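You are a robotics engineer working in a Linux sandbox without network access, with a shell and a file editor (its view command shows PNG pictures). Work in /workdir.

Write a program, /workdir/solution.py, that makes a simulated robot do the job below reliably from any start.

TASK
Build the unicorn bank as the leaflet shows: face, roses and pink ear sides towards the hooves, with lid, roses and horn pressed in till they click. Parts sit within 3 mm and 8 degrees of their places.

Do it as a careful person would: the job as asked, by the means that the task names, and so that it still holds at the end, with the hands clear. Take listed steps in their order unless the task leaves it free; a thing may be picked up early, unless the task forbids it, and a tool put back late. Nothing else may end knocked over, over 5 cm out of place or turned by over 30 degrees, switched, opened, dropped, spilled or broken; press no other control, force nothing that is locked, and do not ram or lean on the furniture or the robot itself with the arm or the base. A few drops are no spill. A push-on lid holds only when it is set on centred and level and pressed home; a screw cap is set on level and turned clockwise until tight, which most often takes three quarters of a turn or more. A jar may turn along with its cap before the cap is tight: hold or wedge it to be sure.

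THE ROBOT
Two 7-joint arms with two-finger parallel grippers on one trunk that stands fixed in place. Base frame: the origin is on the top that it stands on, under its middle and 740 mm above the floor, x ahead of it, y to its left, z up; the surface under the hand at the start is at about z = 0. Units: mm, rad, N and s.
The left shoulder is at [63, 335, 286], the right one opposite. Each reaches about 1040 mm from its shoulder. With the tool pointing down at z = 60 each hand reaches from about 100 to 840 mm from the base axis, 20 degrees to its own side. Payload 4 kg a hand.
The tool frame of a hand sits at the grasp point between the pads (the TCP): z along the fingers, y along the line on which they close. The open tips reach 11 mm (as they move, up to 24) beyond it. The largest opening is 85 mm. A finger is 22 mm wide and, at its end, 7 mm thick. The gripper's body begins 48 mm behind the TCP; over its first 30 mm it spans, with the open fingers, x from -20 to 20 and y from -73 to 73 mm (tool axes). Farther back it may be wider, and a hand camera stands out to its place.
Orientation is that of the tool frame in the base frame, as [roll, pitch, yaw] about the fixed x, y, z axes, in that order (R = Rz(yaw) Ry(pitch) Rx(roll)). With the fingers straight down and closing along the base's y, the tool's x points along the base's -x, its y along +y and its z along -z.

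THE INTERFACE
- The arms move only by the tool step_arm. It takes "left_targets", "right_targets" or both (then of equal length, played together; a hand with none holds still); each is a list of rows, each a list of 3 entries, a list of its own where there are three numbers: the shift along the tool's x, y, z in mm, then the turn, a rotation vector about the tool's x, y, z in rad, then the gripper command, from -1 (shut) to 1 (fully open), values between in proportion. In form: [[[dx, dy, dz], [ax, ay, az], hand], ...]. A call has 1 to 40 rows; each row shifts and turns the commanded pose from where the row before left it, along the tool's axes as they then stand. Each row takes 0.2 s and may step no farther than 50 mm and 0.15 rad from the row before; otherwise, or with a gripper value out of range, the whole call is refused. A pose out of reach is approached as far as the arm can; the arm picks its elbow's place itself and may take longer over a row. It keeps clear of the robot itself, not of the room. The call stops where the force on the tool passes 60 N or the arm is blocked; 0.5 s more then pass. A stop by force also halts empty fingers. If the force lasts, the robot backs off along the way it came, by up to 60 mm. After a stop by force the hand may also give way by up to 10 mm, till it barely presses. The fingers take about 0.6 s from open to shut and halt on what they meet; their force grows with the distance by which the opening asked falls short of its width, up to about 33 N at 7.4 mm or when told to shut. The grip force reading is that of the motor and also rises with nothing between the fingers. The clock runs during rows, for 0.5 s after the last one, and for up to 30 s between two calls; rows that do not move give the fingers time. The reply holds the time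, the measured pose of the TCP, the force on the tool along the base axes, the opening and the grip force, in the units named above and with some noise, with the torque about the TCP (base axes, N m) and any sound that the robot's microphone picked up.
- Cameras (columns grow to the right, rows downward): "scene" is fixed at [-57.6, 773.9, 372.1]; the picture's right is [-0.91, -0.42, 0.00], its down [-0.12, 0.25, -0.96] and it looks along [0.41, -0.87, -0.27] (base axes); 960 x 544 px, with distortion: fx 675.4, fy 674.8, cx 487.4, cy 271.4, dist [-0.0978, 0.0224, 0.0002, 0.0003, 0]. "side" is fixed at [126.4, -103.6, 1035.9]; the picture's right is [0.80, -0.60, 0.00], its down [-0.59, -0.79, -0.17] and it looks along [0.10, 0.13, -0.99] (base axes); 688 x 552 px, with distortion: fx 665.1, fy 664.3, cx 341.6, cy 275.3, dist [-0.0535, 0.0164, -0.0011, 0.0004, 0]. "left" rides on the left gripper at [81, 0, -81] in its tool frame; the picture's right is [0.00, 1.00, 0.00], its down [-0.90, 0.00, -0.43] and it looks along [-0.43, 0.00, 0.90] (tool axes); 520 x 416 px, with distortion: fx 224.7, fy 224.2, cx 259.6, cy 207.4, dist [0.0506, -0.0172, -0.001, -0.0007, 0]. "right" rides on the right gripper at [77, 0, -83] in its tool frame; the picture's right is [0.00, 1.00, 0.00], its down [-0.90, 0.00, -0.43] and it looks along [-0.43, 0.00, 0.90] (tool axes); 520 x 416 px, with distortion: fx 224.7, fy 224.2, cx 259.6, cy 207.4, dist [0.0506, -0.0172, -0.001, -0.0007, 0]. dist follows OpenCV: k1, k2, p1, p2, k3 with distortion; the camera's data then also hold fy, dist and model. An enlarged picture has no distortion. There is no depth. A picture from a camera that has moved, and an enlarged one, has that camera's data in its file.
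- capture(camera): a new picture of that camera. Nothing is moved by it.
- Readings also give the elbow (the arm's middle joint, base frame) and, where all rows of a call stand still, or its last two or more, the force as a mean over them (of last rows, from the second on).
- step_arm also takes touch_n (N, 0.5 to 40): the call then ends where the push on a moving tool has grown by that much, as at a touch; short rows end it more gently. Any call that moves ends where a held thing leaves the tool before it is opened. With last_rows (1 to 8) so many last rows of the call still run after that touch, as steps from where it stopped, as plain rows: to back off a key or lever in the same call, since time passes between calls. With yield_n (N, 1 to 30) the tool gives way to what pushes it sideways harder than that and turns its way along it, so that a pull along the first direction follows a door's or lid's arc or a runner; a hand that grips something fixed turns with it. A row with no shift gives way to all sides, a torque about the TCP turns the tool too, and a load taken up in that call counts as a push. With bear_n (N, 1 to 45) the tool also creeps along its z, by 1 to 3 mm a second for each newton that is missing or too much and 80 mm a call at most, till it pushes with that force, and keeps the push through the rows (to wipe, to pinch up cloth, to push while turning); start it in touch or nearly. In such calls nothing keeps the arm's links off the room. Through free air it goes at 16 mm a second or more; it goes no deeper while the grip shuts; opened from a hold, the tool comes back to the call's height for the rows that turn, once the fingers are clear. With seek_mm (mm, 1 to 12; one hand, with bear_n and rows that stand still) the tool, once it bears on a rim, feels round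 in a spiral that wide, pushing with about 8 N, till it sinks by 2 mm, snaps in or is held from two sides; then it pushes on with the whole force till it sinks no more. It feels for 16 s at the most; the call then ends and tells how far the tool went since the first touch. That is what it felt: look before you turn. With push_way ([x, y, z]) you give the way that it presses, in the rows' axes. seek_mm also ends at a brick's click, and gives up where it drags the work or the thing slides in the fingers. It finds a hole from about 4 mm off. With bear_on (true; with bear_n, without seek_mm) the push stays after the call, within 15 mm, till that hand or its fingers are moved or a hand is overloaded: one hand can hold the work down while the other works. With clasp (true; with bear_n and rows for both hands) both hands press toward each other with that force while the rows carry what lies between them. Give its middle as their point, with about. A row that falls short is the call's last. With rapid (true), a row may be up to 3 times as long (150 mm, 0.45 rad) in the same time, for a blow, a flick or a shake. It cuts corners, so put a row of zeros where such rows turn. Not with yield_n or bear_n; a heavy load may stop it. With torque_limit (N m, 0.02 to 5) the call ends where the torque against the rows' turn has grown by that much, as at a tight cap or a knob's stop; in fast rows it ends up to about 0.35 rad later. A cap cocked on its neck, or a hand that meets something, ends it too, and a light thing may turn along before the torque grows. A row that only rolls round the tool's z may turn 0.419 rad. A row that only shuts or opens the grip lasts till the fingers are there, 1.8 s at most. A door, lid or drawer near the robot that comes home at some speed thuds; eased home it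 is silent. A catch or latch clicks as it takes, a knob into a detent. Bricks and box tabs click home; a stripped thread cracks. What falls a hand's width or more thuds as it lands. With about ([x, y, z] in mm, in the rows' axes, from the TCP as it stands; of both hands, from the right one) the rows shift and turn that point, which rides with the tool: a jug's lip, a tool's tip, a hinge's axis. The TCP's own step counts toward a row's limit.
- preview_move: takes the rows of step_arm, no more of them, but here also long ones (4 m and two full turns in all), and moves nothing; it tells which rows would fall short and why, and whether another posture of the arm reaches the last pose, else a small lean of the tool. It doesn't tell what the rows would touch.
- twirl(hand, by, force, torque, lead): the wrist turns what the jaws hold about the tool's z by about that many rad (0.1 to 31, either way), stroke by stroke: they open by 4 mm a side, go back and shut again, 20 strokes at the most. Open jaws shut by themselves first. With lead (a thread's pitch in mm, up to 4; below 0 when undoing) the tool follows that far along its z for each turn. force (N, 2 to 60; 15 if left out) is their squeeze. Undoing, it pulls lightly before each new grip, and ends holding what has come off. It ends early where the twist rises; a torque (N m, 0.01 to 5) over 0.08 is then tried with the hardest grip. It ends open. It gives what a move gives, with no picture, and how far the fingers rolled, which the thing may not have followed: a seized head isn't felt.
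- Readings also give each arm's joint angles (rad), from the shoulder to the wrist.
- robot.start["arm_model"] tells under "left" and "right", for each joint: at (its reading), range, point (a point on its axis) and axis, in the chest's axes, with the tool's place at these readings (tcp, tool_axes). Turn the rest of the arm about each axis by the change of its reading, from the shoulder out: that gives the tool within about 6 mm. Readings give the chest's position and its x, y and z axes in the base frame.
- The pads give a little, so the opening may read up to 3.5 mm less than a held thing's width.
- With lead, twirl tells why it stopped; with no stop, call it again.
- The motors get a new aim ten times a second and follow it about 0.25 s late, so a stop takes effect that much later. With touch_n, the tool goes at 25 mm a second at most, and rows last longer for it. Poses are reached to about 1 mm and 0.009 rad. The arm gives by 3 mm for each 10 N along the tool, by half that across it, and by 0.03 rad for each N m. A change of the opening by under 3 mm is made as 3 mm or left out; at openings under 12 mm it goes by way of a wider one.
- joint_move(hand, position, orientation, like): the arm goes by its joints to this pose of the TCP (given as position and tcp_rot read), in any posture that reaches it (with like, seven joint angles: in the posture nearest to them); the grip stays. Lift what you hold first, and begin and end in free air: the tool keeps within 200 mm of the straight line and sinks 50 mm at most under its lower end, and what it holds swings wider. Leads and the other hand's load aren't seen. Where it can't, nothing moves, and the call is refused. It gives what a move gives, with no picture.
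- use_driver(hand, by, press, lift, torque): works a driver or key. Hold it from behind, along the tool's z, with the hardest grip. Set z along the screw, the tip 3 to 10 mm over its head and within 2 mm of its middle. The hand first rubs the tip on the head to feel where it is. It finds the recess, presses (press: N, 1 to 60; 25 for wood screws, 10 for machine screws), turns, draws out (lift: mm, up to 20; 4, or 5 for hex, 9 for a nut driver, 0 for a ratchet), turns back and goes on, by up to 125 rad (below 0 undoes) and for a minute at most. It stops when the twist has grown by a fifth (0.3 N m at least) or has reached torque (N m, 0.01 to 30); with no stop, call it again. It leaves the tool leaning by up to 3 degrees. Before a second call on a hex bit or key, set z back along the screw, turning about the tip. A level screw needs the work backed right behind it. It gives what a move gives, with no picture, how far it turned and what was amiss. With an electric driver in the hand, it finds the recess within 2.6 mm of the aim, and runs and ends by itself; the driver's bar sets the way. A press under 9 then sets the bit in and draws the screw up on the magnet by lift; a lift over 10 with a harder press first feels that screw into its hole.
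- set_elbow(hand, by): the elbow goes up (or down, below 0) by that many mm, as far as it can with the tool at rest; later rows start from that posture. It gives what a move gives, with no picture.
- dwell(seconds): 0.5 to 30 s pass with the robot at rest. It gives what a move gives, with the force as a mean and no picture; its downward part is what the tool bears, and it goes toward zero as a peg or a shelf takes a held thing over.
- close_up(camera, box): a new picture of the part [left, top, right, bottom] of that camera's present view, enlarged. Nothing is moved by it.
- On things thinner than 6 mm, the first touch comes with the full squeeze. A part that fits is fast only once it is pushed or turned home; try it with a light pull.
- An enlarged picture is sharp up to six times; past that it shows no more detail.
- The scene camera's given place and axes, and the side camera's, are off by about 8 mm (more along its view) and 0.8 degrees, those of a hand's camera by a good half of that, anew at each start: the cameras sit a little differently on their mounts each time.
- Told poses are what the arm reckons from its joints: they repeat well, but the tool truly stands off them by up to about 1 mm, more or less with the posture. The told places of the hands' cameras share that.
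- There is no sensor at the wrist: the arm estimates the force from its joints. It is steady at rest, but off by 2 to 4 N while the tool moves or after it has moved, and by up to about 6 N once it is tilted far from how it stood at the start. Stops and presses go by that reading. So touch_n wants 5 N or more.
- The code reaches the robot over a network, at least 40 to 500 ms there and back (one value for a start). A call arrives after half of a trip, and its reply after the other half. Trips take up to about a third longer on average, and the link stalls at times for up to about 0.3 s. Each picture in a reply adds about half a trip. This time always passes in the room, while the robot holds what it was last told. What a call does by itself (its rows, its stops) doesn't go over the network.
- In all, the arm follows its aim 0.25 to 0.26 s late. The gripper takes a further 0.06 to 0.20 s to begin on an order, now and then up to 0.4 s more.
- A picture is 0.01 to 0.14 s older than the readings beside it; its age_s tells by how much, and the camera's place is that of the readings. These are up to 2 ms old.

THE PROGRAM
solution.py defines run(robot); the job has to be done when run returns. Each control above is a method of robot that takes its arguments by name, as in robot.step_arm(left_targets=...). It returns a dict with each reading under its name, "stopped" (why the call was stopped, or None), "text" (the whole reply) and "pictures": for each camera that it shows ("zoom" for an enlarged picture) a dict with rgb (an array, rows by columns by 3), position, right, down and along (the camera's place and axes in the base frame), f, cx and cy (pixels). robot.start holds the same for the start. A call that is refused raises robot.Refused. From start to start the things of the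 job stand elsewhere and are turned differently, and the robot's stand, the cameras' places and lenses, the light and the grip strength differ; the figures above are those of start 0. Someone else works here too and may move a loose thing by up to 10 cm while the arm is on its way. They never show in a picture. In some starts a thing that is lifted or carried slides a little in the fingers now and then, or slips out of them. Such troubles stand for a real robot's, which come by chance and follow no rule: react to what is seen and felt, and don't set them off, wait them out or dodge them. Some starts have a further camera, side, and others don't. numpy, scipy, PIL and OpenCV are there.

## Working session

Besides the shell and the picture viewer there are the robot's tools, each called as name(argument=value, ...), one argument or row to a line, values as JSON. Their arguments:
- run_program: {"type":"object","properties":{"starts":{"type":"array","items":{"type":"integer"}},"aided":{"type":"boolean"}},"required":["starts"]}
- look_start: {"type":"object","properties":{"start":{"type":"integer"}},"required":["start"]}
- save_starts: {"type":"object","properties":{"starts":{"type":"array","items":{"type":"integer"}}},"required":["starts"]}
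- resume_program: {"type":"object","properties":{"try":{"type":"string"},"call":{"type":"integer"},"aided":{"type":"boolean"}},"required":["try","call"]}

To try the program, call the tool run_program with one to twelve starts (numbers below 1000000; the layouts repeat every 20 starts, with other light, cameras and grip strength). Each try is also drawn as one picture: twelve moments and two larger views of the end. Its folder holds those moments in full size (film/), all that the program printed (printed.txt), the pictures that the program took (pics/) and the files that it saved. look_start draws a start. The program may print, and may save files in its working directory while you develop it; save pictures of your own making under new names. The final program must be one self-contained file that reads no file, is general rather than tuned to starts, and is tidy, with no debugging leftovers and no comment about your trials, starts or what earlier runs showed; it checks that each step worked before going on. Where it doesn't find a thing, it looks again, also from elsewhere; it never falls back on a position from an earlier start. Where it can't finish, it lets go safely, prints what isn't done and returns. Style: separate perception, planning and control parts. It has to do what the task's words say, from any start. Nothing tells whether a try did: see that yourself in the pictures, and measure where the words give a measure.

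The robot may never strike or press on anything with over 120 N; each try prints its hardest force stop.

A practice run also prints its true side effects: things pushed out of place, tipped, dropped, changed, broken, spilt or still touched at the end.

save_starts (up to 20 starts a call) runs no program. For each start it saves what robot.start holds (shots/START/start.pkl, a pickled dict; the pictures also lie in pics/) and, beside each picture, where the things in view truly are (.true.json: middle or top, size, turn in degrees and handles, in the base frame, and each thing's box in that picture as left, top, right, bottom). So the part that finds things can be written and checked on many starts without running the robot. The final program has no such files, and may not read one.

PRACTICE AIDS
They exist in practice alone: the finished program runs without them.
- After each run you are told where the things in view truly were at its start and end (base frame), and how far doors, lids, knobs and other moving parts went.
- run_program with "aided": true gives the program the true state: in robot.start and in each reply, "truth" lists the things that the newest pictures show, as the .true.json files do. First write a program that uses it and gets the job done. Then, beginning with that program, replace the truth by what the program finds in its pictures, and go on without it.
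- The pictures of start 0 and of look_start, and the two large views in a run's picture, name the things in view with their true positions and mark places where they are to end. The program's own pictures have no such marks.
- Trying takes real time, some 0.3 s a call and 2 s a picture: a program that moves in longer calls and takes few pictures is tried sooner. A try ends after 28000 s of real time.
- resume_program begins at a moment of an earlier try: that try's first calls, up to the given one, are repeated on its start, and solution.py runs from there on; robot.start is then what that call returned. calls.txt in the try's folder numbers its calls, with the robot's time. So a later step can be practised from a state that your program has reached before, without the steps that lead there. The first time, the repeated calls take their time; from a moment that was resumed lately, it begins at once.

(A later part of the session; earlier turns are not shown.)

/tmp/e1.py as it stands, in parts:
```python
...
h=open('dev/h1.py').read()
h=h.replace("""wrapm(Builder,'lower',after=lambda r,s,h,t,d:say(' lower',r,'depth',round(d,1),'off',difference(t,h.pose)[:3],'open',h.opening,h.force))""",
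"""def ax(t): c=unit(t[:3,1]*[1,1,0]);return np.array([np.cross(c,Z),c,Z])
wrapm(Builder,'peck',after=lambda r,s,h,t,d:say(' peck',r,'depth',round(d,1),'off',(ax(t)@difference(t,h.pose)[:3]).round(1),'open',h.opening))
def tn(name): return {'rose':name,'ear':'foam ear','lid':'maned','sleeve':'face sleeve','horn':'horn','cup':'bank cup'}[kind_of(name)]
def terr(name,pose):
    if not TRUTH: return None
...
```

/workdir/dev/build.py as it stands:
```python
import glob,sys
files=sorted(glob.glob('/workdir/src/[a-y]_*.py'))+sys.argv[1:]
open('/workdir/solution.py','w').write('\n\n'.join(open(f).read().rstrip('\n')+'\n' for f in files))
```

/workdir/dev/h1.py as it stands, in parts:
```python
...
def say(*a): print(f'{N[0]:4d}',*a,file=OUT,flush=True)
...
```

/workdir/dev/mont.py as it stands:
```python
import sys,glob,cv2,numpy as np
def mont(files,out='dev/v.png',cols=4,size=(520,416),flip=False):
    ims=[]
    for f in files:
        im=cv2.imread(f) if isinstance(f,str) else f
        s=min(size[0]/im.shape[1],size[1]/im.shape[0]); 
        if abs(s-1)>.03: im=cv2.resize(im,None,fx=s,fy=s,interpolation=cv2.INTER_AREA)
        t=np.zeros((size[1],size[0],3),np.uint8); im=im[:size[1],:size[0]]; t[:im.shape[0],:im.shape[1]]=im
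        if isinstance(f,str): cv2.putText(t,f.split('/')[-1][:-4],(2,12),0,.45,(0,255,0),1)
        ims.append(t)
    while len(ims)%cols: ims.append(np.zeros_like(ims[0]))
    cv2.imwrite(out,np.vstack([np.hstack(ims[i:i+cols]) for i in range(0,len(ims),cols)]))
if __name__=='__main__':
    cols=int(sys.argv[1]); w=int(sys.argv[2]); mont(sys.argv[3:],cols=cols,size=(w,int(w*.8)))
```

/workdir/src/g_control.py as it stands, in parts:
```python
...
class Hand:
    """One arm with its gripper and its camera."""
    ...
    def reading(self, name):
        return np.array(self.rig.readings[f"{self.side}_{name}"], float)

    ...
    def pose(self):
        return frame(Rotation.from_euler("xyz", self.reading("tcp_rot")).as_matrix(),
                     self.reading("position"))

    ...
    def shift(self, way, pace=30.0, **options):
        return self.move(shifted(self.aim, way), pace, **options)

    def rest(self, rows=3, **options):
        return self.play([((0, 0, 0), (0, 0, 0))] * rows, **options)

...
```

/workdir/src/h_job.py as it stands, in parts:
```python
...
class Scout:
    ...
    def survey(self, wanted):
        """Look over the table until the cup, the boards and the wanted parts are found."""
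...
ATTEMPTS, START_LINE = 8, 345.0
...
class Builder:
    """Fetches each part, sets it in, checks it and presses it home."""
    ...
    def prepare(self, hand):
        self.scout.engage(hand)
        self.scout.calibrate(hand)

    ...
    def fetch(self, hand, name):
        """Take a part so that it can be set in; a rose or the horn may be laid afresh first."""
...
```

```bash
cd /workdir && cat src/h_job.py
```

```text
# ======================================================================================
# The job: keeping track of the things
# ======================================================================================

SMALL_PARTS = ["pink", "blue", "yellow", *EAR_SLOTS, "horn"]
PARTS = ["sleeve", "lid", *SMALL_PARTS]

# Where the hands survey the table from: (side, x, y, yaw in degrees).  Three stations
# cover it; the others look behind things.
STATIONS = [("right", 310, -250, 0), ("left", 310, 80, 0), ("left", 310, 300, 0),
            ("right", 360, -60, 60), ("right", 380, -380, -40), ("left", 360, 200, -70),
            ("left", 240, -20, 180), ("right", 240, -250, 180), ("left", 330, 480, 30)]
STATION_HEIGHT, PARKING = 380, {"left": (250, 560, 400), "right": (300, -440, 400)}


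class Scout:
    """Takes the hand cameras to the things, and keeps the room up to date."""

    def __init__(self, rig, room):
        self.rig, self.room = rig, room
        self.parked = set()
        self.fallen = set()             # the ears that have left their stands

    def park(self, hand):
        if hand not in self.parked:
            hand.travel(self.room, upright_tools(PARKING[hand.side], range(0, 360, 30)))
            self.parked.add(hand)

    def engage(self, hand):
        """Make room for this hand."""
        self.park(hand.other)
        self.parked.discard(hand)

    def loose(self):
        held = [hand.held for hand in self.rig.hands]
        return [name for name in PARTS if name not in self.room.built + held]

    def past_things(self, view, name):
        """The view with all but the boards and the named part taken to block it."""
        unseen = [name, "board", "rack", *(hand.held for hand in self.rig.hands)]
        return view.past(map(boxes_of, self.room.things(unseen)), 2 if view.camera.calibrated else 8)

    # ---- the whole table ----

    def survey(self, wanted):
        """Look over the table until the cup, the boards and the wanted parts are found."""
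        views = []
        for count, (side, x, y, yaw) in enumerate(STATIONS, 1):
            hand = self.rig.hands[side == "right"]
            turned = np.arange(-30, 31, 10)
            try:
                self.engage(hand)
                hand.travel(self.room, upright_tools((x, y, STATION_HEIGHT), yaw + turned),
                            np.abs(turned) / 30)
            except OutOfReach:
                continue
            width, height = hand.camera.size
            views += [hand.picture([int(left * width), 0, int((left + 0.6) * width),
                                    int(0.6 * height)]) for left in (0, 0.4)]
            missing = {"cup", "rack", "leaflet", *wanted} - self.read(views) if count >= 3 else ["table"]
            if not missing:
                return
        raise Trouble(f"not found on the table: {', '.join(sorted(missing))}")

    def read(self, views):
        """Take into the room what some views of the table show, and return the names."""
        room, loose = self.room, self.loose()
        found = {**find_boards(views), "leaflet": find_leaflet(views)}
        found = {name: pose for name, pose in found.items() if pose is not None}
        model = sleeved_outline if "sleeve" in room.built else foot_outline
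        cup = best_fit(find_cup(view, model) for view in views)
        if cup.support > 0.4:
            room.move_bank("cup", raised(cup.pose, -cup.pose[2, 3]))
            found["cup"] = room.poses["cup"]
        fits = {}
        if "sleeve" in loose:
            fits["sleeve"] = best_fit(find_sleeve(view, found.get("cup")) for view in views)
        if "lid" in loose:
            fits["lid"] = best_fit(find_lid(view, frame(place=20 * Z)) for view in views)
        found.update({name: fit.pose for name, fit in fits.items() if fit.support > 0.4})
        if "rack" in found:
            found.update({name: found["rack"] @ frame(place=place)
                          for name, place in EAR_STANDS.items()
                          if name in loose and name not in self.fallen})
        for name in set(loose) - set(found):
            room.poses.pop(name, None)
        room.poses.update(found)
        for name in ("horn", *ROSE_HOLES):
            pose = self.spot(views, name) if name in loose else None
            if pose is not None:
                room.poses[name] = found[name] = pose
        return set(found)

    def spot(self, views, name):
        """A rough pose for a rose or the horn where most views have a patch of it, or None."""
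        sights = [(view, blob) for view in views
                  for blob in peg_blobs(self.past_things(view, name), name, 0)]
        if not sights:
            return None
        places = np.array([blob.place for _, blob in sights])
        votes = (norm(places[:, None] - places) < 25).sum(1)
        ranges = [norm(view.eye - blob.place) for view, blob in sights]
        view, blob = sights[np.argmax(votes - np.array(ranges) / 1000)]
        axis = long_axis(view, blob)[1] if name == "horn" else Z
        return axis_frame(blob.place - EXTENTS[kind_of(name)][0] * axis, axis)

    # ---- one thing at a time ----

    def look(self, hand, name, span, rate, margin=0):
        """A picture of a thing from the side that rate(tools, directions) finds cheapest."""
        point = middle_of(name, self.room.poses[name])
        others = self.room.built if name in self.room.built else [name]
        tools, lines, costs = viewpoints(hand.camera, point, span, self.room.solids(others))
        hand.travel(self.room, tools, costs + rate(tools, lines))
        return hand.look_at(point, EXTENTS[kind_of(name)][1] + margin)

    def accept(self, name, fit, least):
        if fit.support < least:
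            raise Lost(f"the {title(name)} is not where it was seen")
        if name in self.room.built:
            self.room.move_bank(name, fit.pose)
        else:
            self.room.poses[name] = fit.pose

    def calibrate(self, hand):
        """Find how a hand's camera sits on its mount, by looking at the lid from all round."""
        if hand.camera.calibrated:
            return
        sightings = []

        def rate(tools, lines):
            used = [view.tool for view, _ in sightings]
            return (8 * np.maximum(0, angle_between(lines, Z) - 35 * DEG)
                    + 3 * crowding(tools[:, :3, 2], [tool[:3, 2] for tool in used], 45 * DEG)
                    + 2 * crowding(tools[:, :3, 1], [tool[:3, 1] for tool in used], 60 * DEG))

        for span in (210, 165, 210, 165, 190):
            view = self.look(hand, "lid", span, rate, 8)
            fit = find_lid(view, self.room.poses["lid"])
            self.accept("lid", fit, 0.5)
            sightings.append((view, fit.pose))
        lid = calibrate(hand.camera, sightings, LID_SEAT if "lid" in self.room.built else None)
        if lid is None:
            raise Trouble("the pictures of the lid do not agree")
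        self.accept("lid", Fit(lid, 1), 0)

    def locate(self, hand, name):
        """Measure a loose part's pose from close by."""
        if name not in self.room.poses:
            raise Lost(f"the {title(name)} has not been seen")
        if name == "sleeve":
            self.locate_sleeve(hand)
        elif name == "lid":
            view = self.look(hand, name, 180, lambda _, lines: 3 * angle_between(lines, Z), 10)
            self.accept(name, find_lid(view, self.room.poses[name]), 0.5)
        else:
            self.look_again(hand, name, self.glance(hand, name))

    def locate_sleeve(self, hand):
        """Go round the sleeve until it is clear where its face is."""
        views, lead = [], None

        def rate(_, lines):
            pose, level = self.room.poses["sleeve"], lines * [1, 1, 0]
            earlier = [(view.eye - pose[:3, 3]) * [1, 1, 0] for view in views]
            side = 3 * angle_between(level, -pose[:3, 1]) + 3 * crowding(level, earlier, 30 * DEG) \
                if lead is not None else 3 * crowding(level, earlier, 110 * DEG)
            return side + 6 * np.abs(angle_between(lines, Z) - 42 * DEG)

        for _ in range(6):
            views.append(self.look(hand, "sleeve", 240, rate, 15))
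            guess = self.room.poses["sleeve"]
            fit = best_fit(fit_outline(rim_outline, shifted(guess, shift), views[-1:],
                                       (5, 3, 2, 1, 0.6)) for shift in [np.zeros(3), *circle(5, count=5)])
            self.accept("sleeve", fit, 0.45)
            fit = fit_outline(sleeve_outline, fit.pose, views)
            if len(views) > 1 and distance(fit.pose, guess) > 3:
                raise Trouble("the sleeve has moved")
            self.room.poses["sleeve"], lead = find_face(views, fit.pose)
            if lead and lead > CLEAR_LEAD:
                return
        raise Trouble("the sleeve's face does not show")

    def glance(self, hand, name):
        """Find a small part in one picture from close by, and return that view."""
        guess = self.room.poses[name]
        if name in EAR_SLOTS:
            front = guess[:3, :3] @ unit([0, -1, 1])
            view = self.look(hand, name, 190, lambda _, lines: 5 * angle_between(lines, front), 8)
            self.accept(name, find_standing_ear(view, guess), 0.5)
        else:
            view = self.look(hand, name, 190, lambda _, lines: 3 * angle_between(lines, Z), 20)
            floor = LID_SEAT * (guess[2, 3] > LID_SEAT - 20)
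            patches = peg_blobs(self.past_things(view, name), name, floor)
            self.accept(name, best_fit(fit_peg_part(view, name, blob) for blob in patches), 0.35)
        return view

    def look_again(self, hand, name, first):
        """Refine a small part's pose with a second picture, from another side."""
        pose = self.room.poses[name]
        before = first.eye - pose[:3, 3]

        def rate(_, lines):
            oblique = lines @ pose[:3, 1] if name in EAR_SLOTS else np.abs(lines @ pose[:3, 2])
            return 2 * oblique + 6 * crowding(lines, [before], 50 * DEG)

        views = [first, self.look(hand, name, 170, rate, 4)]
        self.accept(name, best_fit(
            fit_outline(model_of(name), shifted(pose, unit(before) * depth), views)
            for depth in (0, -2, 2, -4, 4)), 0.4)

    def confirm(self, hand, name):
        """From just above a part, see that it is still there."""
        pose = self.room.poses[name]
        view = hand.look_at(middle_of(name, pose), EXTENTS[kind_of(name)][1])
        fit = fit_outline(model_of(name), pose, [view], (2, 1.2, 0.8, 0.6), SLIDING)
        if fit.support < 0.3 or distance(fit.pose, pose) > 3:
            raise Trouble(f"the {title(name)} has moved")
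        if name not in EAR_SLOTS:       # an ear shows only its edge from here
            self.room.poses[name] = fit.pose

    def measure_grip(self, hand):
        """See how the held part sits in the fingers."""
        name = hand.held
        if not hand.grips(name):
            raise Lost(f"the {title(name)} has left the fingers")
        if name in EAR_SLOTS:           # the pads hide it, and they hold it straight
            return
        kind = kind_of(name)
        view = hand.look_at(middle_of(name, hand.pose @ hand.grip), EXTENTS[kind][1] + 4, name)
        fit = fit_held(view, name, view.tool @ hand.grip, hand.opening)
        if fit.support < 0.35:
            raise Trouble(f"the {title(name)} does not show in the fingers")
        hand.grip = inverse(view.tool) @ fit.pose

    # ---- the bank ----

    def track_bank(self, view):
        """Fit the bank as it stands so far."""
        room = self.room
        if "lid" in room.built:
            name, model, freedom = "lid", lid_model(room.filled()), LEVEL
        else:
            name, freedom = "cup", STANDING
            model = sleeved_outline if "sleeve" in room.built else cup_outline
        guess = room.poses[name]
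        fit = fit_outline(model, guess, [view], (3, 2, 1, 0.6, 0.6), freedom)
        if fit.support < 0.7:
            fit = best_fit([fit] + [
                fit_outline(model, shifted(guess, shift), [view], (4, 3, 2, 1, 0.6, 0.6), freedom)
                for shift in circle(5, count=6)])
        self.accept(name, fit, 0.45)

    def peek(self, hand):
        """Track the bank from a hand that hovers above it, looking past what it holds."""
        room, hover = self.room, hand.aim
        name = "lid" if "lid" in room.built else "cup"
        marks = np.vstack([circle(49, count=16), circle(25, count=8)] if name == "lid" else
                          [circle(47, CUP_HEIGHT * Z, 16), *[HOOVES * 1.1 + 9 * Z] * 4])
        tools, costs = peeks(hand.camera, hover, apply(room.poses[name], marks), hand.blockers())
        costs += hand.router(room).aside_costs(hand.posture, tools)
        if np.isfinite(costs.min()) and not hand.move(tools[costs.argmin()]):
            raise Trouble(f"the {hand.side} hand was stopped above the bank")
        view = hand.look_at(middle_of(name, room.poses[name]), EXTENTS[name][1])
        hand.move(hover)
        self.track_bank(view)

    def view_bank(self, hand, side=0):
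        """Track the bank from above the hooves, to one side if asked, and return the view."""
        name = "lid" if "lid" in self.room.built else "cup"
        front = self.room.poses["cup"][:3, :3] @ unit([0.5 * side, -0.65, 1])
        return self.look(hand, name, 200 if name == "lid" else 260,
                         lambda _, lines: 6 * angle_between(lines, front), 8)


def title(name):
    return f"{name} rose" if name in ROSE_HOLES else name


# ======================================================================================
# The job: building
# ======================================================================================

ATTEMPTS, START_LINE = 8, 345.0
CLICKING = ["lid", *ROSE_HOLES, "horn"]
GAP, PECKS = 2.5, 16                    # a seat is tried from so high, and so many times at most
PRESSES = (18, 8, 8)                    # the steps (N) by which a push grows until a part clicks


class Builder:
    """Fetches each part, sets it in, checks it and presses it home."""

    def __init__(self, robot):
        self.rig, self.room = Rig(robot), Room()
        self.scout = Scout(self.rig, self.room)
        self.clicked = set()
        self.done = set()

    def build(self):
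        for hand in self.rig.hands:     # out from under whatever stands ahead
            hand.shift(min(0, START_LINE - hand.pose[0, 3]) * X)
        self.scout.survey(["sleeve", "lid"])
        for name in ("sleeve", "lid"):
            if not self.persist(name):
                return
        for hand in self.rig.hands:
            self.prepare(hand)
        self.scout.survey([])
        for name in SMALL_PARTS:
            if not self.persist(name) and any(hand.held for hand in self.rig.hands):
                return
        for name in SMALL_PARTS:
            if name not in self.done:
                self.persist(name)

    def prepare(self, hand):
        self.scout.engage(hand)
        self.scout.calibrate(hand)

    def nearer_hand(self, name):
        pose = self.room.poses.get(name, np.eye(4))
        return self.rig.hands[int(pose[1, 3] < -30)]

    def persist(self, name):
        """Work on one part until it is done, recovering from what goes wrong."""
        lost, switched = False, False
        for _ in range(ATTEMPTS):
            try:
                if lost:
                    lost = False
                    self.scout.survey([name] if name in self.scout.loose() else [])
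                nearer = self.nearer_hand(name)
                holder = next((hand for hand in self.rig.hands if hand.held), None)
                self.advance(holder or (nearer.other if switched else nearer), name)
                self.done.add(name)
                return True
            except Trouble as trouble:
                print(f"{title(name)}: {trouble}")
                lost = isinstance(trouble, Lost)
                switched ^= isinstance(trouble, OutOfReach)
                self.withdraw()
        return False

    def advance(self, hand, name):
        """Do what is still to be done for one part."""
        self.prepare(hand)
        if name not in self.room.built:
            if hand.held is None:
                self.fetch(hand, name)
            self.set_in(hand, name)
        self.check(hand, name)
        if name in CLICKING and name not in self.clicked:
            self.press(hand, name)

    def withdraw(self):
        """Take the hands up from the work, and note what they have lost."""
        for hand in self.rig.hands:
            if hand.held and not hand.grips(hand.held):
                self.room.poses.pop(hand.held, None)
                hand.held = None
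            hand.leave()

    # ---- taking ----

    def fetch(self, hand, name):
        """Take a part so that it can be set in; a rose or the horn may be laid afresh first."""
        room = self.room
        for _ in range(3):
            if name in room.poses and name in SMALL_PARTS:
                for other in set(self.scout.loose()) & set(room.poses) - {name}:
                    if distance(room.poses[other], room.poses[name]) < 85:
                        with contextlib.suppress(Trouble):
                            self.scout.glance(hand, other)
            self.scout.locate(hand, name)
            solids = hand.obstacles(room, [name])
            grasps, costs = building_grasps(hand.arm, room, solids, name)
            if len(grasps):
                return self.pick(hand, name, grasps, costs)
            if is_turned(name):
                grasps, costs = shifting_grasps(hand.arm, room, solids, name)
            if not len(grasps):
                break
            self.pick(hand, name, grasps, costs)
            self.lay_down(hand, name)
        raise OutOfReach(f"the {hand.side} hand has no grasp for it")

    def pick(self, hand, name, grasps, costs):
        room, handling = self.room, HANDLING[kind_of(name)]
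        hand.set_opening(handling.wide)
        tool = hand.travel(room, room.poses[name] @ grasps, costs, HOVER, among=[name])
        grasp = inverse(room.poses[name]) @ tool
        self.scout.confirm(hand, name)
        tool = room.poses[name] @ grasp
        hand.line_up(tool, 10, 0.7)
        if not hand.shift(-10 * Z, 2, touch_n=6) and hand.pose[2, 3] > tool[2, 3] + 1.5:
            raise Trouble("the fingers met something beside it")
        hand.set_opening(handling.tight)
        hand.rest(2)
        if not hand.grips(name):
            width = hand.opening
            hand.set_opening(handling.wide)
            raise Trouble(f"the fingers shut to {width:.1f} mm")
        hand.held, hand.grip = name, inverse(hand.pose) @ room.poses[name]
        self.clicked.discard(name)
        hand.leave()

    # ---- putting ----

    def let_go(self, hand):
        name = hand.held
        self.room.poses[name] = hand.pose @ hand.grip
        hand.set_opening(HANDLING[kind_of(name)].loose)
        hand.held = None
        hand.rest(2)
        hand.leave()

    def lay_down(self, hand, name):
        """Lay the held rose or horn on bare table, the way it is best taken."""
        poses, costs = resting_poses(hand.arm, self.room, hand.obstacles(self.room), name, hand.grip)
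        tool = hand.travel(self.room, poses @ inverse(hand.grip), costs, HOVER,
                           HANDLING[kind_of(name)].loose)
        hand.line_up(tool, 10, 3.0)
        hand.shift(-10 * Z, 1.5, touch_n=5)
        self.let_go(hand)

    def set_in(self, hand, name):
        """Lower the held part into the bank, and let it go once it is in."""
        room, handling = self.room, HANDLING[kind_of(name)]
        self.scout.measure_grip(hand)
        poses, costs = seatings(room, name, 10)
        tool = hand.travel(room, poses @ inverse(hand.grip), costs, lift_at_bank(name),
                           handling.loose)
        proud = (tool @ hand.grip)[2, 3] - room.seat(name)[2, 3]
        self.scout.peek(hand)
        self.scout.measure_grip(hand)
        seat = raised(room.seat(name), proud)
        if is_turned(name):
            seat = spun_like(seat, hand.pose @ hand.grip)
        clicks = self.rig.clicks
        self.insert(hand, seat @ inverse(hand.grip), handling.entry - proud)
        self.let_go(hand)
        room.poses[name] = room.seat(name)
        room.built.append(name)
        if self.rig.clicks > clicks:
            self.clicked.add(name)

    def insert(self, hand, tool, depth):
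        """Feel for the way down to a tool pose at which the held part is that deep in."""
        name, misses = hand.held, []
        shift = next_peck(tool, name, misses)
        hand.line_up(shifted(tool, shift), depth + GAP)
        above = shifted(hand.aim, -shift)
        while not self.peck(hand, tool, depth):
            misses.append(difference(tool, hand.pose)[:3])
            if len(misses) == PECKS:
                raise Trouble("it does not go in")
            hand.shift((above[2, 3] - hand.aim[2, 3]) * Z, 3)
            hand.move(shifted(above, next_peck(tool, name, misses)), 3)

    def peck(self, hand, tool, depth):
        """Lower the held part from just above its seat; tells whether it went in."""
        goal, opening = raised(hand.aim, -depth - GAP), hand.opening
        entered = hand.shift(-(GAP + min(depth, 4.5)) * Z, 0.8, touch_n=5)
        if entered or hand.opening > opening + 0.3:     # a soft part spreads as its fit takes
            hand.move(goal, 3, touch_n=8)
        if not hand.grips(hand.held):
            raise Lost("it has left the fingers")
        return depth - (hand.pose[2, 3] - tool[2, 3]) > max(2.5, depth / 4)

    def check(self, hand, name):
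        """See that a part sits where it belongs; if it doesn't, it counts as loose again."""
        room = self.room
        hand.set_opening(MAX_OPENING)
        view = self.scout.view_bank(hand)
        if name != "lid":
            self.scout.track_bank(view)
        pose = seen_in_seat(view, name, room.seat(name))
        if pose is None:
            room.built.remove(name)
            raise Trouble("it does not sit in its place")
        room.poses[name] = levelled(pose)

    def press(self, hand, name):
        """Press on a part with shut fingertips until it clicks."""
        hand.set_opening(0)
        tool = hand.travel(self.room, pressing_tools(self.room, name), 0, 40)
        clicks = self.rig.clicks
        hand.line_up(tool, 8, 1.0)
        goal = raised(hand.aim, -28)
        for force in PRESSES:
            if self.rig.clicks == clicks:
                hand.move(goal, 1.3, touch_n=force)
        hand.leave()
        if self.rig.clicks == clicks:
            raise Trouble("it did not click")
        self.clicked.add(name)

    def finish(self):
        self.withdraw()
        for hand in self.rig.hands:
            with contextlib.suppress(Trouble):
                self.scout.park(hand)
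        left = [title(name) for name in PARTS if name not in self.done]
        print(f"Not done: {', '.join(left)}." if left else "The unicorn bank is built.")


def run(robot):
    builder = Builder(robot)
    try:
        builder.build()
    except Trouble as trouble:
        print(trouble)
    builder.finish()
```

```bash
cd /workdir && cat dev/h1.py && cat dev/ed.py && cat dev/lib.py && cat dev/st.sh dev/tr.sh && ls runs | tail -20 && ls dev
```

```text
import pickle,time,traceback,functools
np.set_printoptions(precision=2,suppress=True,linewidth=170)
def pp(T): return f'{T[:3,3].round(1)} yaw {np.degrees(yaw_of(T)):.1f} tilt {np.degrees(angle_between(T[:3,2],Z)):.1f}'
TRUTH=[];HELD=[];LOG=[];N=[0];B=[None];T0=time.time();OUT=open('trace.txt','w')
def say(*a): print(f'{N[0]:4d}',*a,file=OUT,flush=True)
_print=print
def print(*a,**k):
    if 'file' in k or str(a[0]).startswith(('Not done','The uni')) or '.py' in str(a[0]): _print(*a,**k)
    if 'file' not in k: say('!!',*a)
_call=Rig.call
def call(self,control,**k):
    try: r=_call(self,control,**k)
    except self.robot.Refused as e: say('   refused',control,str(e)[:60]);raise
    N[0]+=1
    if r.get('truth') and r.get('pictures'): TRUTH.append((N[0],r['truth']['things'] if isinstance(r['truth'],dict) else r['truth']))
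    extra=[l[:250] for l in r['text'].split('\n') if not l.startswith(('time','left_','right_','chest','stops so','left joints','right joints','truth','head pan'))]
    if control!='close_up' and extra: say('   #',control,[e.replace('the force on the tool changed by as much as was asked','TOUCH')[:(40 if 'as much as' in e else 250)] for e in extra])
    return r
Rig.call=call
_pic=Hand.picture
def pic(self,box,of=None):
    v=_pic(self,box,of);LOG.append((N[0],self.side,self.camera.mount,v.blockers,self.pose,self.opening,self.camera.calibrated));return v
Hand.picture=pic
ROUTE=[None];ROUTED=[]
_rt=routes_to
def routes_to(*a):
    ROUTE[0]=(a[0].arm.__dict__,[tuple(s) for s in a[0].solids],a[0].spheres,a[1:6],[tuple(s) for s in a[6]])
    return _rt(*a)
def state():
    b=B[0];return dict(n=N[0],poses={k:v.copy() for k,v in b.room.poses.items()},built=list(b.room.built),clicked=set(b.clicked),done=set(b.done),fallen=set(b.scout.fallen),parked=[h.side for h in b.scout.parked],hands=[(h.camera.mount,h.camera.calibrated,h.aim,h.asked,h.held,h.grip,h.hover,h.posture) for h in b.rig.hands])
STATES=[]
def wrapm(cls,name,after=None,before=None):
    f=getattr(cls,name)
    @functools.wraps(f)
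    def g(self,*a,**k):
        if before: before(self,*a,**k)
        try: r=f(self,*a,**k)
        except OutOfReach:
            if name=='travel' and len(ROUTED)<4: ROUTED.append(1);pickle.dump(ROUTE[0],open(f'route{N[0]}.pkl','wb'))
            raise
        if after: after(r,self,*a,**k)
        return r
    setattr(cls,name,g)
def mark(label): return lambda self,*a,**k:(STATES.append((label,state())),say(label,*[getattr(x,'side',x) for x in a if isinstance(x,(str,Hand))],f'[{time.time()-T0:.0f}s]'))
for m in('advance','pick','lay_down','set_in','check','press'): wrapm(Builder,m,before=mark(m))
wrapm(Hand,'travel')
wrapm(Scout,'survey',before=mark('survey'))
wrapm(Scout,'read',after=lambda r,s,v:say('read',len(v),'; '.join(f'{k} {s.room.poses[k][:3,3].round().astype(int)}'+(f' {np.degrees(yaw_of(s.room.poses[k])):.0f}' if k in('cup','rack','lid') else '') for k in sorted(r))))
wrapm(Scout,'accept',before=lambda s,n,f,l:say(' fit',n,pp(f.pose),f.pose[:3,2] if is_turned(n) else '',round(f.support,2),terr(n,f.pose) if TRUTH else ''))
_cf=Scout.confirm
def cf(s,h,n):
    p=s.room.poses[n];g=inverse(p)@raised(h.aim,-HOVER);say(' grasp',g[:3,3]+g[:3,2]*23,'point',g[:3,2],'cam',g[:3,0],'tilt',round(np.degrees(angle_between(h.aim[:3,2],-Z))))
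    _cf(s,h,n);say(' confirm',difference(p,s.room.poses[n])[:3])
Scout.confirm=cf
_fh=fit_held
def fit_held(view,name,guess,op):
    HELD.append((N[0],name,guess));tool=view.tool;f=_fh(view,name,guess,op);d=difference(inverse(tool)@guess,inverse(tool)@f.pose);say(' held',name,d[:3],np.degrees(d[3:]).round(1),round(f.support,2));return f
_ss=seen_in_seat
def seen_in_seat(view,name,seat):
    p=_ss(view,name,seat);say(' seated',name,None if p is None else colour_share(view,name,seat) if is_turned(name) else (difference(seat,p)[:3],np.degrees(difference(seat,p)[3:])));return p
def ax(t): c=unit(t[:3,1]*[1,1,0]);return np.array([np.cross(c,Z),c,Z])
wrapm(Builder,'peck',after=lambda r,s,h,t,d:say(' peck',r,'depth',round(d,1),'off',(ax(t)@difference(t,h.pose)[:3]).round(1),'open',h.opening))
def tn(name): return {'rose':'peg rose','ear':'foam ear','lid':'maned','sleeve':'face sleeve','horn':'horn','cup':'bank cup'}[kind_of(name)]
def terr(name,pose):
    if not TRUTH: return None
    c=apply(pose,{'rose':(0,0,2.5),'horn':(0,0,24.25),'ear':(0,0,13.75),'lid':(0,0,5.6),'sleeve':(0,0,-42.5),'cup':(0,-8,45)}[kind_of(name)])
    d=[np.array(t['centre'])-c for _,T in TRUTH[-2:] for t in T if tn(name) in t['name'] and 'rack' not in t['name'] and 'block' not in t['name']]
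    return min(d,key=norm).round(1) if d else None
def ins(s,h,t,d):
    a,b=terr(h.held,h.pose@h.grip),terr('lid',s.room.poses['lid']) if 'lid' in s.room.built else terr('cup',s.room.poses['cup'])
    say(' insert slant',round(np.degrees(angle_between(t[:3,2],-Z))),*([] if a is None or b is None else ['true-est part',(ax(t)@a).round(1),'bank',(ax(t)@b).round(1)]))
wrapm(Builder,'insert',before=ins)
wrapm(Hand,'leave',before=lambda h:h.hover is not None and h.hover-h.aim[2,3]>3 and say(' leave',h.side,'open',h.opening,h.reading('finger_force'),'tips',round(h.pose[2,3]+h.pose[2,2]*fingertip(h.opening),1),h.force))
for fn in('building_grasps','shifting_grasps'):
    def mk(f,fn):
        def g(*a):
            t=time.time();r=f(*a);say(' ',fn,len(r[1]),round(min(r[1],default=0),1),f'{time.time()-t:.1f}s');return r
        return g
    globals()[fn]=mk(globals()[fn],fn)
_init=Builder.__init__
RESUME=None
def init(self,robot):
    if RESUME:
        run_dir,n=RESUME;s=int(run_dir.split('start')[1]);now=dict(robot.start)
        class R: start=pickle.load(open(f'/workdir/runs/{run_dir}/start.pkl','rb'))
        _init(self,R);self.rig.robot=robot;self.rig.readings.update(now);pickle.dump(R.start,open('start.pkl','wb'))
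        st=[x for _,x in pickle.load(open(f'/workdir/runs/{run_dir}/states.pkl','rb')) if x['n']==n][0];N[0]=n
        self.room.poses,self.room.built,self.clicked,self.done,self.scout.fallen=st['poses'],st['built'],st['clicked'],st['done'],st['fallen']
        self.scout.parked={h for h in self.rig.hands if h.side in st['parked']}
        for h,x in zip(self.rig.hands,st['hands']): h.camera.mount,h.camera.calibrated,h.aim,h.asked,h.held,h.grip,h.hover=x[:7]
    else:
        _init(self,robot);pickle.dump({k:v for k,v in robot.start.items()},open('start.pkl','wb'))
    B[0]=self
Builder.__init__=init
_run=run
def run(robot):
    try: _run(robot)
    except Exception: print(traceback.format_exc()[-500:])
    finally:
        STATES.append(('end',state()));pickle.dump(LOG,open('log.pkl','wb'));pickle.dump((TRUTH,HELD),open('truth.pkl','wb'));pickle.dump(STATES,open('states.pkl','wb'));say('end',f'[{time.time()-T0:.0f}s]')
def sub(f,a,b):
    f='/workdir/src/'+{'a':'a_geometry','b':'b_vision','c':'c_finders','d':'d_arm','e':'e_routes','f':'f_grasps','g':'g_control','h':'h_job'}[f]+'.py'
    s=open(f).read();assert s.count(a)==1,(f,s.count(a),a);open(f,'w').write(s.replace(a,b))
def between(f,a,b,new):
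    f='/workdir/src/'+{'a':'a_geometry','b':'b_vision','c':'c_finders','d':'d_arm','e':'e_routes','f':'f_grasps','g':'g_control','h':'h_job'}[f]+'.py'
    s=open(f).read();assert s.count(a)==1,(f,s.count(a),a);i=s.index(a);j=s.index(b,i+1) if b else len(s);open(f,'w').write(s[:i]+new+s[j:])
import glob,sys,pickle,json,os
_ns=globals()
for _f in sorted(glob.glob('/workdir/src/[a-y]_*.py')): exec(compile(open(_f).read(),_f,'exec'),_ns)
sys.path.insert(0,'/workdir/dev')
from mont import mont
def tool_of(r,h): return frame(Rotation.from_euler('xyz',r[h+'_tcp_rot']).as_matrix(),r[h+'_position'])
def cams(s):
    d=pickle.load(open(f'/workdir/shots/{s}/start.pkl','rb'))
    return {h:Camera(d['pictures'][h],tool_of(d,h)) for h in('left','right')}
def truth(s):
    T={}
    for f in glob.glob(f'/workdir/shots/{s%20}/pics/*.true.json'):
        for t in json.load(open(f))['things']: T[(t['name'],tuple(t['centre']))]=t
    return list(T.values())
def true(s,name): return [t for t in truth(s) if name in t['name'] and 'board' not in t['name'].replace(name,'')]
def draw(view,items,k=1):
    im=np.clip(view.rgb[...,::-1],0,255).astype(np.uint8).copy()
    if k!=1: im=cv2.resize(im,None,fx=k,fy=k,interpolation=cv2.INTER_CUBIC)
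    for model,pose in items:
        for o in model(view,pose):
            P=apply(pose,o.points);u=(view.project(P)+.5)*k-.5
            for (a,b),s in zip(u,view.sees(P)):
                if 0<=a<im.shape[1]-1 and 0<=b<im.shape[0]-1: im[int(round(b)),int(round(a))]=(0,255,0) if s else (0,0,255)
    return im
def pp(T): return f'{T[:3,3].round(2)} yaw {np.degrees(yaw_of(T)):.1f} tilt {np.degrees(angle_between(T[:3,2],Z)):.1f}'
np.set_printoptions(precision=3,suppress=True,linewidth=170)
SURVEYS={int(f.split('start')[1].split('/')[0]):f for f in sorted(glob.glob('/workdir/runs/0[01][09]_start*/survey.pkl'))}
def told_tool(p,c): return frame(np.column_stack([p[k] for k in('right','down','along')]),p['position'])@inverse(c.mount)
def survey(s):
    C=cams(s);L=pickle.load(open(SURVEYS[s],'rb'))
    return [(l[0],l[1],View(l[2],C[l[1]],told_tool(l[2],C[l[1]]),[(t,finger_boxes(o)) for t,o in l[3]]),l[4] if len(l)>4 else None) for l in L]
def tpose(t): return level_frame(t['centre'],t['yaw']*DEG)
def run_views(run):
    """views of a run by call number"""
    s=int(run.split('start')[1].split('/')[0]);LOG=pickle.load(open(run+'/log.pkl','rb'));files=sorted(glob.glob(run+'/pics/*_zoom.png'),key=lambda f:int(os.path.basename(f).split('_')[0]))[-len(LOG):];out={}
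    def pic(f):
        d=json.load(open(f[:-4]+'.json'));d=d.get('camera',d);d['rgb']=cv2.imread(f)[...,::-1];return d
    import copy
    st=pickle.load(open(run+'/start.pkl' if os.path.exists(run+'/start.pkl') else f'/workdir/shots/{s}/start.pkl','rb'))
    C={h:Camera(st['pictures'][h],tool_of(st,h)) for h in('left','right')}
    for l,f in zip(LOG,files):
        c=copy.copy(C[l[1]]);p=pic(f)
        if len(l)==6:   # old logs: correction to the told camera pose
            u,_,vt=np.linalg.svd(np.column_stack([p[k] for k in("right","down","along")]));c.mount=inverse(l[4])@frame(u@vt,p['position'])@l[2];c.calibrated=not np.allclose(l[2],np.eye(4))
        else: c.mount=l[2];c.calibrated=l[6]
        v=View(p,c,l[4],[]);v.blockers=l[3];v.opening=l[5];v.file=f;v.side=l[1];out[l[0]]=v
    return out
#!/bin/bash
# st.sh run from to [width]: key lines, repeated ones dropped
awk -v a=${2:-0} -v b=${3:-9999} '$1+0>=a && $1+0<=b' runs/$1/trace.txt | grep "insert\|peck\|!!\|held\|stopped\|lay_down\|grasps\|heard\|grasp \|refused" | grep -v "TOUCH\|as much\|force on the tool\|the fo'\|heard: snap'" | sed -e 's/  */ /g' -e 's/\[ /[/g' -e 's/ \]/]/g' -e 's/depth [0-9.]* //; s/peck False off/x/; s/; the commanded pose.*//; s/ cam \[[^]]*\]//' | awk '{if($2=="x"){printf "%s%s%s ",$3,","$4,","$5; p=1} else {if(p)print ""; p=0; print}}' | cut -c1-${4:-130}
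#!/bin/bash
# tr.sh run from to
awk -v a=$2 -v b=$3 '$1+0>=a && $1+0<=b' runs/$1/trace.txt | grep -v "head pan" | sed -e 's/  */ /g' -e 's/\[ /[/g' -e 's/ \]/]/g' -e "s/stopped in row//; s/# step_arm/#/; s/; th'\]/]/" | cut -c1-${4:-150}
025_start17
026_start17
027_start9
028_start12
028_start14
028_start18
028_start3
029_start3
030_start24
030_start25
030_start32
030_start9
032_start21
032_start24
032_start26
032_start30
032_start31
032_start33
032_start37
032_start39
base.py
build.py
cal0.py
cal17.npy
calfit17.pkl
calfit9.pkl
ed.py
h0.py
h1.py
leaf.py
lib.py
m0.png
m1.png
meas.py
meas2.py
mont.py
ortho.py
pv.py
route.py
route2.py
st.sh
t1.py
t10.py
t11.py
t12.py
t13.py
t14.py
t15.py
t16.py
t17.py
t18.py
t19.py
t2.py
t20.py
t21.py
t22.py
t23.py
t3.py
t30.py
t31.py
t32.py
t33.py
t34.py
t35.py
t36.py
t4.py
t40.py
t5.py
t6.py
t7.py
t8.py
t9.py
tr.sh
truths.py
v.png
v2.png
x1.py
x10.py
x11.py
x2.py
x3.py
x4.py
x5.py
x6.py
x7.py
x8.py
x9.py
```

View /workdir/start0/pics/000_scene.png

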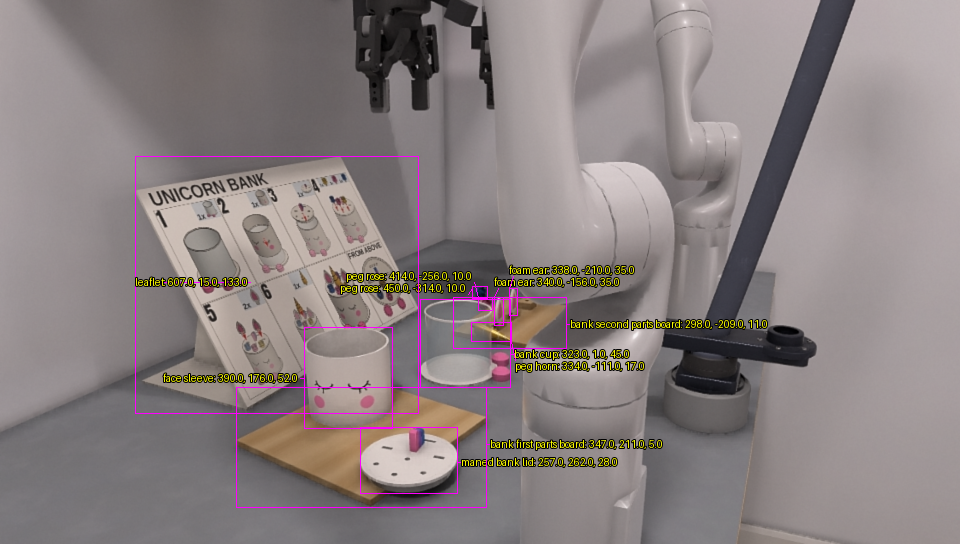

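```bash
cd /workdir && for r in 028_start12 028_start14 028_start18 029_start3 030_start25 030_start24 032_start21 032_start24 032_start26 032_start31 032_start33 032_start37 032_start39; do echo == $r; awk '/pick .* horn/{p=1;c=0} p&&c<6&&/grasp |leave|heard|held/{print;c++} /set_in .* horn/{}' runs/$r/trace.txt | sed -e 's/  */ /g' -e 's/\[ /[/g' | cut -c1-150 | head -5; done
```

```text
== 028_start12
== 028_start14
== 028_start18
== 029_start3
 294 grasp [-0.45 -4.65 19.12] point [-0.09 -0.94 -0.34] cam [0.03 0.34 -0.94] tilt 34
 300 leave left open 18.9 30.6 tips 13.4 [0.6 -1.5 -1.7]
 303 held horn [-0.25 -0.7 -0.14] [0.4 0.1 -1. ] share 0.91 0.8
 309 held horn [0.01 0.16 0.01] [-0.1 0. 0.2] share 0.91 0.64
 379 held horn [-0.01 0.08 0. ] [-0.2 -0. 0.5] share 0.91 0.63
== 030_start25
 372 grasp [3.15 -0.32 1.09] point [0.96 -0.1 -0.26] cam [-0.26 0.03 -0.97] tilt 26
 378 leave right open 19.6 27.2 tips 9.0 [0.4 0.5 -0.8]
 387 leave right open 24.4 0.1 tips 9.7 [-0.3 1.2 -1.5]
 395 grasp [-2.48 -1.14 9.27] point [0.58 0.27 -0.77] cam [-0.7 -0.32 -0.64] tilt 56
 401 leave right open 19.2 26.5 tips 9.4 [-1.1 -0.5 -3.9]
== 030_start24
== 032_start21
 429 grasp [-1.09 -0.56 9.27] point [0.57 0.29 -0.77] cam [-0.68 -0.35 -0.64] tilt 40
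 435 # step_arm ['heard: crack']
 435 leave right open 17.6 26.9 tips 11.0 [2.2 0.9 1.7]
 438 held horn [0.08 0.09 0.09] [-0.1 -1.6 0.1] 0.79
 444 held horn [0.02 0.12 0.04] [-0.1 -0.1 0.1] 0.77
== 032_start24
 458 grasp [0.13 -2.72 21.27] point [-0.03 0.64 -0.77] cam [0.04 -0.77 -0.64] tilt 47
 463 # step_arm ['heard: crack']
 464 leave right open 13.6 42.7 tips 13.6 [0.7 0.4 2.1]
 467 held horn [-0.49 0.27 -0.6 ] [-0.1 -4. 0.1] 0.66
 473 held horn [0.04 0.02 0.05] [-0. -0.1 0. ] 0.68
== 032_start26
 323 grasp [-0.13 -0.11 19.12] point [-0.74 -0.58 -0.34] cam [0.27 0.21 -0.94] tilt 32
 328 # step_arm ['heard: crack']
 329 leave right open 14.1 40.0 tips 8.0 [-1. 1.6 0.8]
 332 held horn [0.5 0.17 0.18] [-0.2 -0.2 0.5] 0.27
 333 held horn [0.51 0.08 0.19] [-0.1 -0.2 0.2] 0.29
== 032_start31
 441 grasp [-1.54 -0.64 17.12] point [-0.87 -0.36 -0.34] cam [0.32 0.13 -0.94] tilt 39
 447 leave right open 18.9 27.9 tips 15.6 [2.2 -5.5 2.2]
 449 # step_arm ['stopped in row 3 (right hand): the held thing left the tool; the commanded pose is now the measured one']
 471 grasp [-0.15 0.08 21.12] point [-0.82 0.46 -0.34] cam [0.3 -0.17 -0.94] tilt 24
 477 leave right open 19.1 27.6 tips 11.5 [1.1 -4.6 5.4]
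== 032_start33
 474 grasp [2.62 3.86 12.91] point [0.54 0.8 0.26] cam [0.15 0.21 -0.97] tilt 3
 480 leave right open 18.9 25.9 tips 4.4 [-1.1 -0.5 1.7]
 488 leave right open 23.4 0.1 tips 6.0 [-0.1 -0.5 2.1]
 570 !! horn: the right hand has no grasp for it
 628 !! horn: the right hand has no grasp for it
== 032_start37
 589 grasp [-1.6 0.56 13.18] point [-0.82 0.28 -0.5 ] cam [0.47 -0.16 -0.87] tilt 41
 597 leave right open 19.2 23.8 tips 16.8 [-1.6 -2.4 0.9]
 600 held horn [-0.17 -0.03 -0.11] [-0.1 2.6 0.2] 0.8
 601 held horn [0.02 -0.02 0. ] [-0. -0. 0.] 0.76
 602 held horn [-0.01 0.01 -0.01] [0. 0.1 -0. ] 0.76
== 032_start39
 336 grasp [0.23 0.03 13.23] point [0.76 0.11 -0.64] cam [-0.64 -0.09 -0.77] tilt 52
 342 leave right open 18.0 29.9 tips 10.0 [2.3 0.8 1.9]
 345 held horn [0.1 0.37 0.11] [-1.2 0.8 1.4] 0.88
 351 held horn [-0.08 0.08 -0.03] [-0. 0.4 -0. ] 0.8
 357 leave right open 24.5 0.0 tips 112.7 [0.4 -0.2 1.5]
```

```bash
cd /workdir && for r in 032_start21 032_start24 032_start26 032_start31 032_start33 032_start37 032_start39 030_start25; do echo == $r; awk '/ pick /{n=$4" "$5} /leave/&&n!=""{print n,$5,$6; n=""}' runs/$r/trace.txt | tr '\n' ';'; echo; done; ls runs/032_start31 | head -30; sed -n 1,12p runs/032_start31/calls.txt
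```

```text
== 032_start21
sleeve [105s] 3.6 22.5;lid [166s] 5.2 17.1;blue [644s] 20.4 15.8;blue [698s] 21.6 20.8;yellow [798s] 21.2 18.2;left ear 3.6 22.3;right ear 3.6 22.5;right ear 3.2 22.1;horn [1143s] 17.6 26.9;
== 032_start24
sleeve [96s] 3.1 37.8;sleeve [156s] 3.1 38.0;lid [221s] 5.2 13.5;pink [394s] 18.5 16.4;pink [457s] 21.7 26.0;blue [552s] 21.7 26.3;blue [635s] 19.9 20.5;blue [685s] 21.7 25.7;yellow [802s] 21.3 24.5;left ear 3.1 37.9;right ear 3.1 38.5;right ear 3.1 37.8;horn [1134s] 13.6 42.7;
== 032_start26
sleeve [87s] 3.2 35.0;lid [146s] 5.8 13.0;pink [354s] 21.8 25.6;blue [443s] 21.8 23.5;yellow [546s] 21.8 23.4;left ear 3.2 34.9;right ear 3.2 35.2;horn [760s] 14.1 40.0;
== 032_start31
sleeve [97s] 3.2 23.4;sleeve [156s] 3.2 23.4;lid [227s] 5.3 17.6;pink [449s] 19.1 13.5;pink [522s] 21.6 16.2;blue [617s] 21.6 16.9;left ear 3.7 23.2;right ear 3.2 23.5;horn [1252s] 18.9 27.9;horn [1329s] 19.1 27.6;yellow [1725s] 19.6 11.9;yellow [1784s] 21.6 16.2;
== 032_start33
sleeve [91s] 3.5 21.7;lid [161s] 5.2 16.9;pink [376s] 20.3 15.6;pink [428s] 21.7 20.3;blue [533s] 19.6 15.5;blue [594s] 21.7 20.4;yellow [686s] 21.7 19.6;yellow [770s] 21.3 20.0;yellow [842s] 21.7 20.1;left ear 3.1 20.7;right ear 3.5 21.0;right ear 3.5 21.4;horn [1244s] 18.9 25.9;
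== 032_start37
sleeve [82s] 3.5 19.3;lid [139s] 5.2 14.6;pink [307s] 21.2 18.4;blue [395s] 21.5 18.4;yellow [500s] 21.5 18.6;left ear 3.5 19.1;left ear 3.5 19.0;right ear 3.5 19.4;right ear 3.5 19.1;right ear 3.5 19.7;right ear 3.5 19.7;right ear 3.5 19.6;right ear 3.5 20.0;right ear 3.5 19.3;right ear 3.5 19.6;horn [1297s] 19.2 23.8;
== 032_start39
sleeve [87s] 3.6 24.9;lid [146s] 4.7 20.2;pink [311s] 21.6 23.1;blue [416s] 21.6 23.7;yellow [525s] 21.6 23.2;left ear 3.6 25.6;right ear 3.6 25.2;horn [735s] 18.0 29.9;
== 030_start25
sleeve [59s] 3.2 22.0;lid [92s] 5.2 17.0;pink [192s] 21.2 20.7;pink [224s] 21.6 21.2;blue [283s] 21.6 20.9;yellow [339s] 21.6 20.9;left ear 3.2 22.6;right ear 3.6 22.2;horn [537s] 19.6 27.2;horn [574s] 19.2 26.5;
calls.txt
film
film.png
log.pkl
pics
printed.txt
solution.py
start.pkl
states.pkl
trace.txt
truth.pkl
1 1.8 s step_arm
2 3.3 s step_arm
3 5.4 s joint_move
4 9.0 s joint_move
5 13.2 s joint_move
6 13.6 s close_up
7 14.2 s close_up
8 17.5 s joint_move
9 19.7 s joint_move
10 23.6 s joint_move
11 24.0 s close_up
12 24.6 s close_up
```

```bash
cd /workdir && cat > dev/x12.py <<'EOF'
def build(self):
    for hand in self.rig.hands: hand.shift(min(0, START_LINE - hand.pose[0, 3]) * X)
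    self.scout.survey(["lid","horn"])
    hand=self.rig.hands[1];self.prepare(hand)
    so=Hand.set_opening
    def probe(h,o):
        if o==0 and h.asked==30:
            for a in (22,21,20.5,20,19.5,19,18.5,18,17.5,17,16,15,14,20,19):
                so(h,27);so(h,a);f0=h.reading('finger_force');r=h.rest(2);say('probe',a,h.opening,f0,h.reading('finger_force'),r.get('heard'))
            raise SystemError('done')
        so(h,o)
    Hand.set_opening=probe
    self.fetch(hand,'horn')
Builder.build=build
EOF
python3 dev/build.py dev/h1.py dev/x12.py
```

```text
(no output)
```

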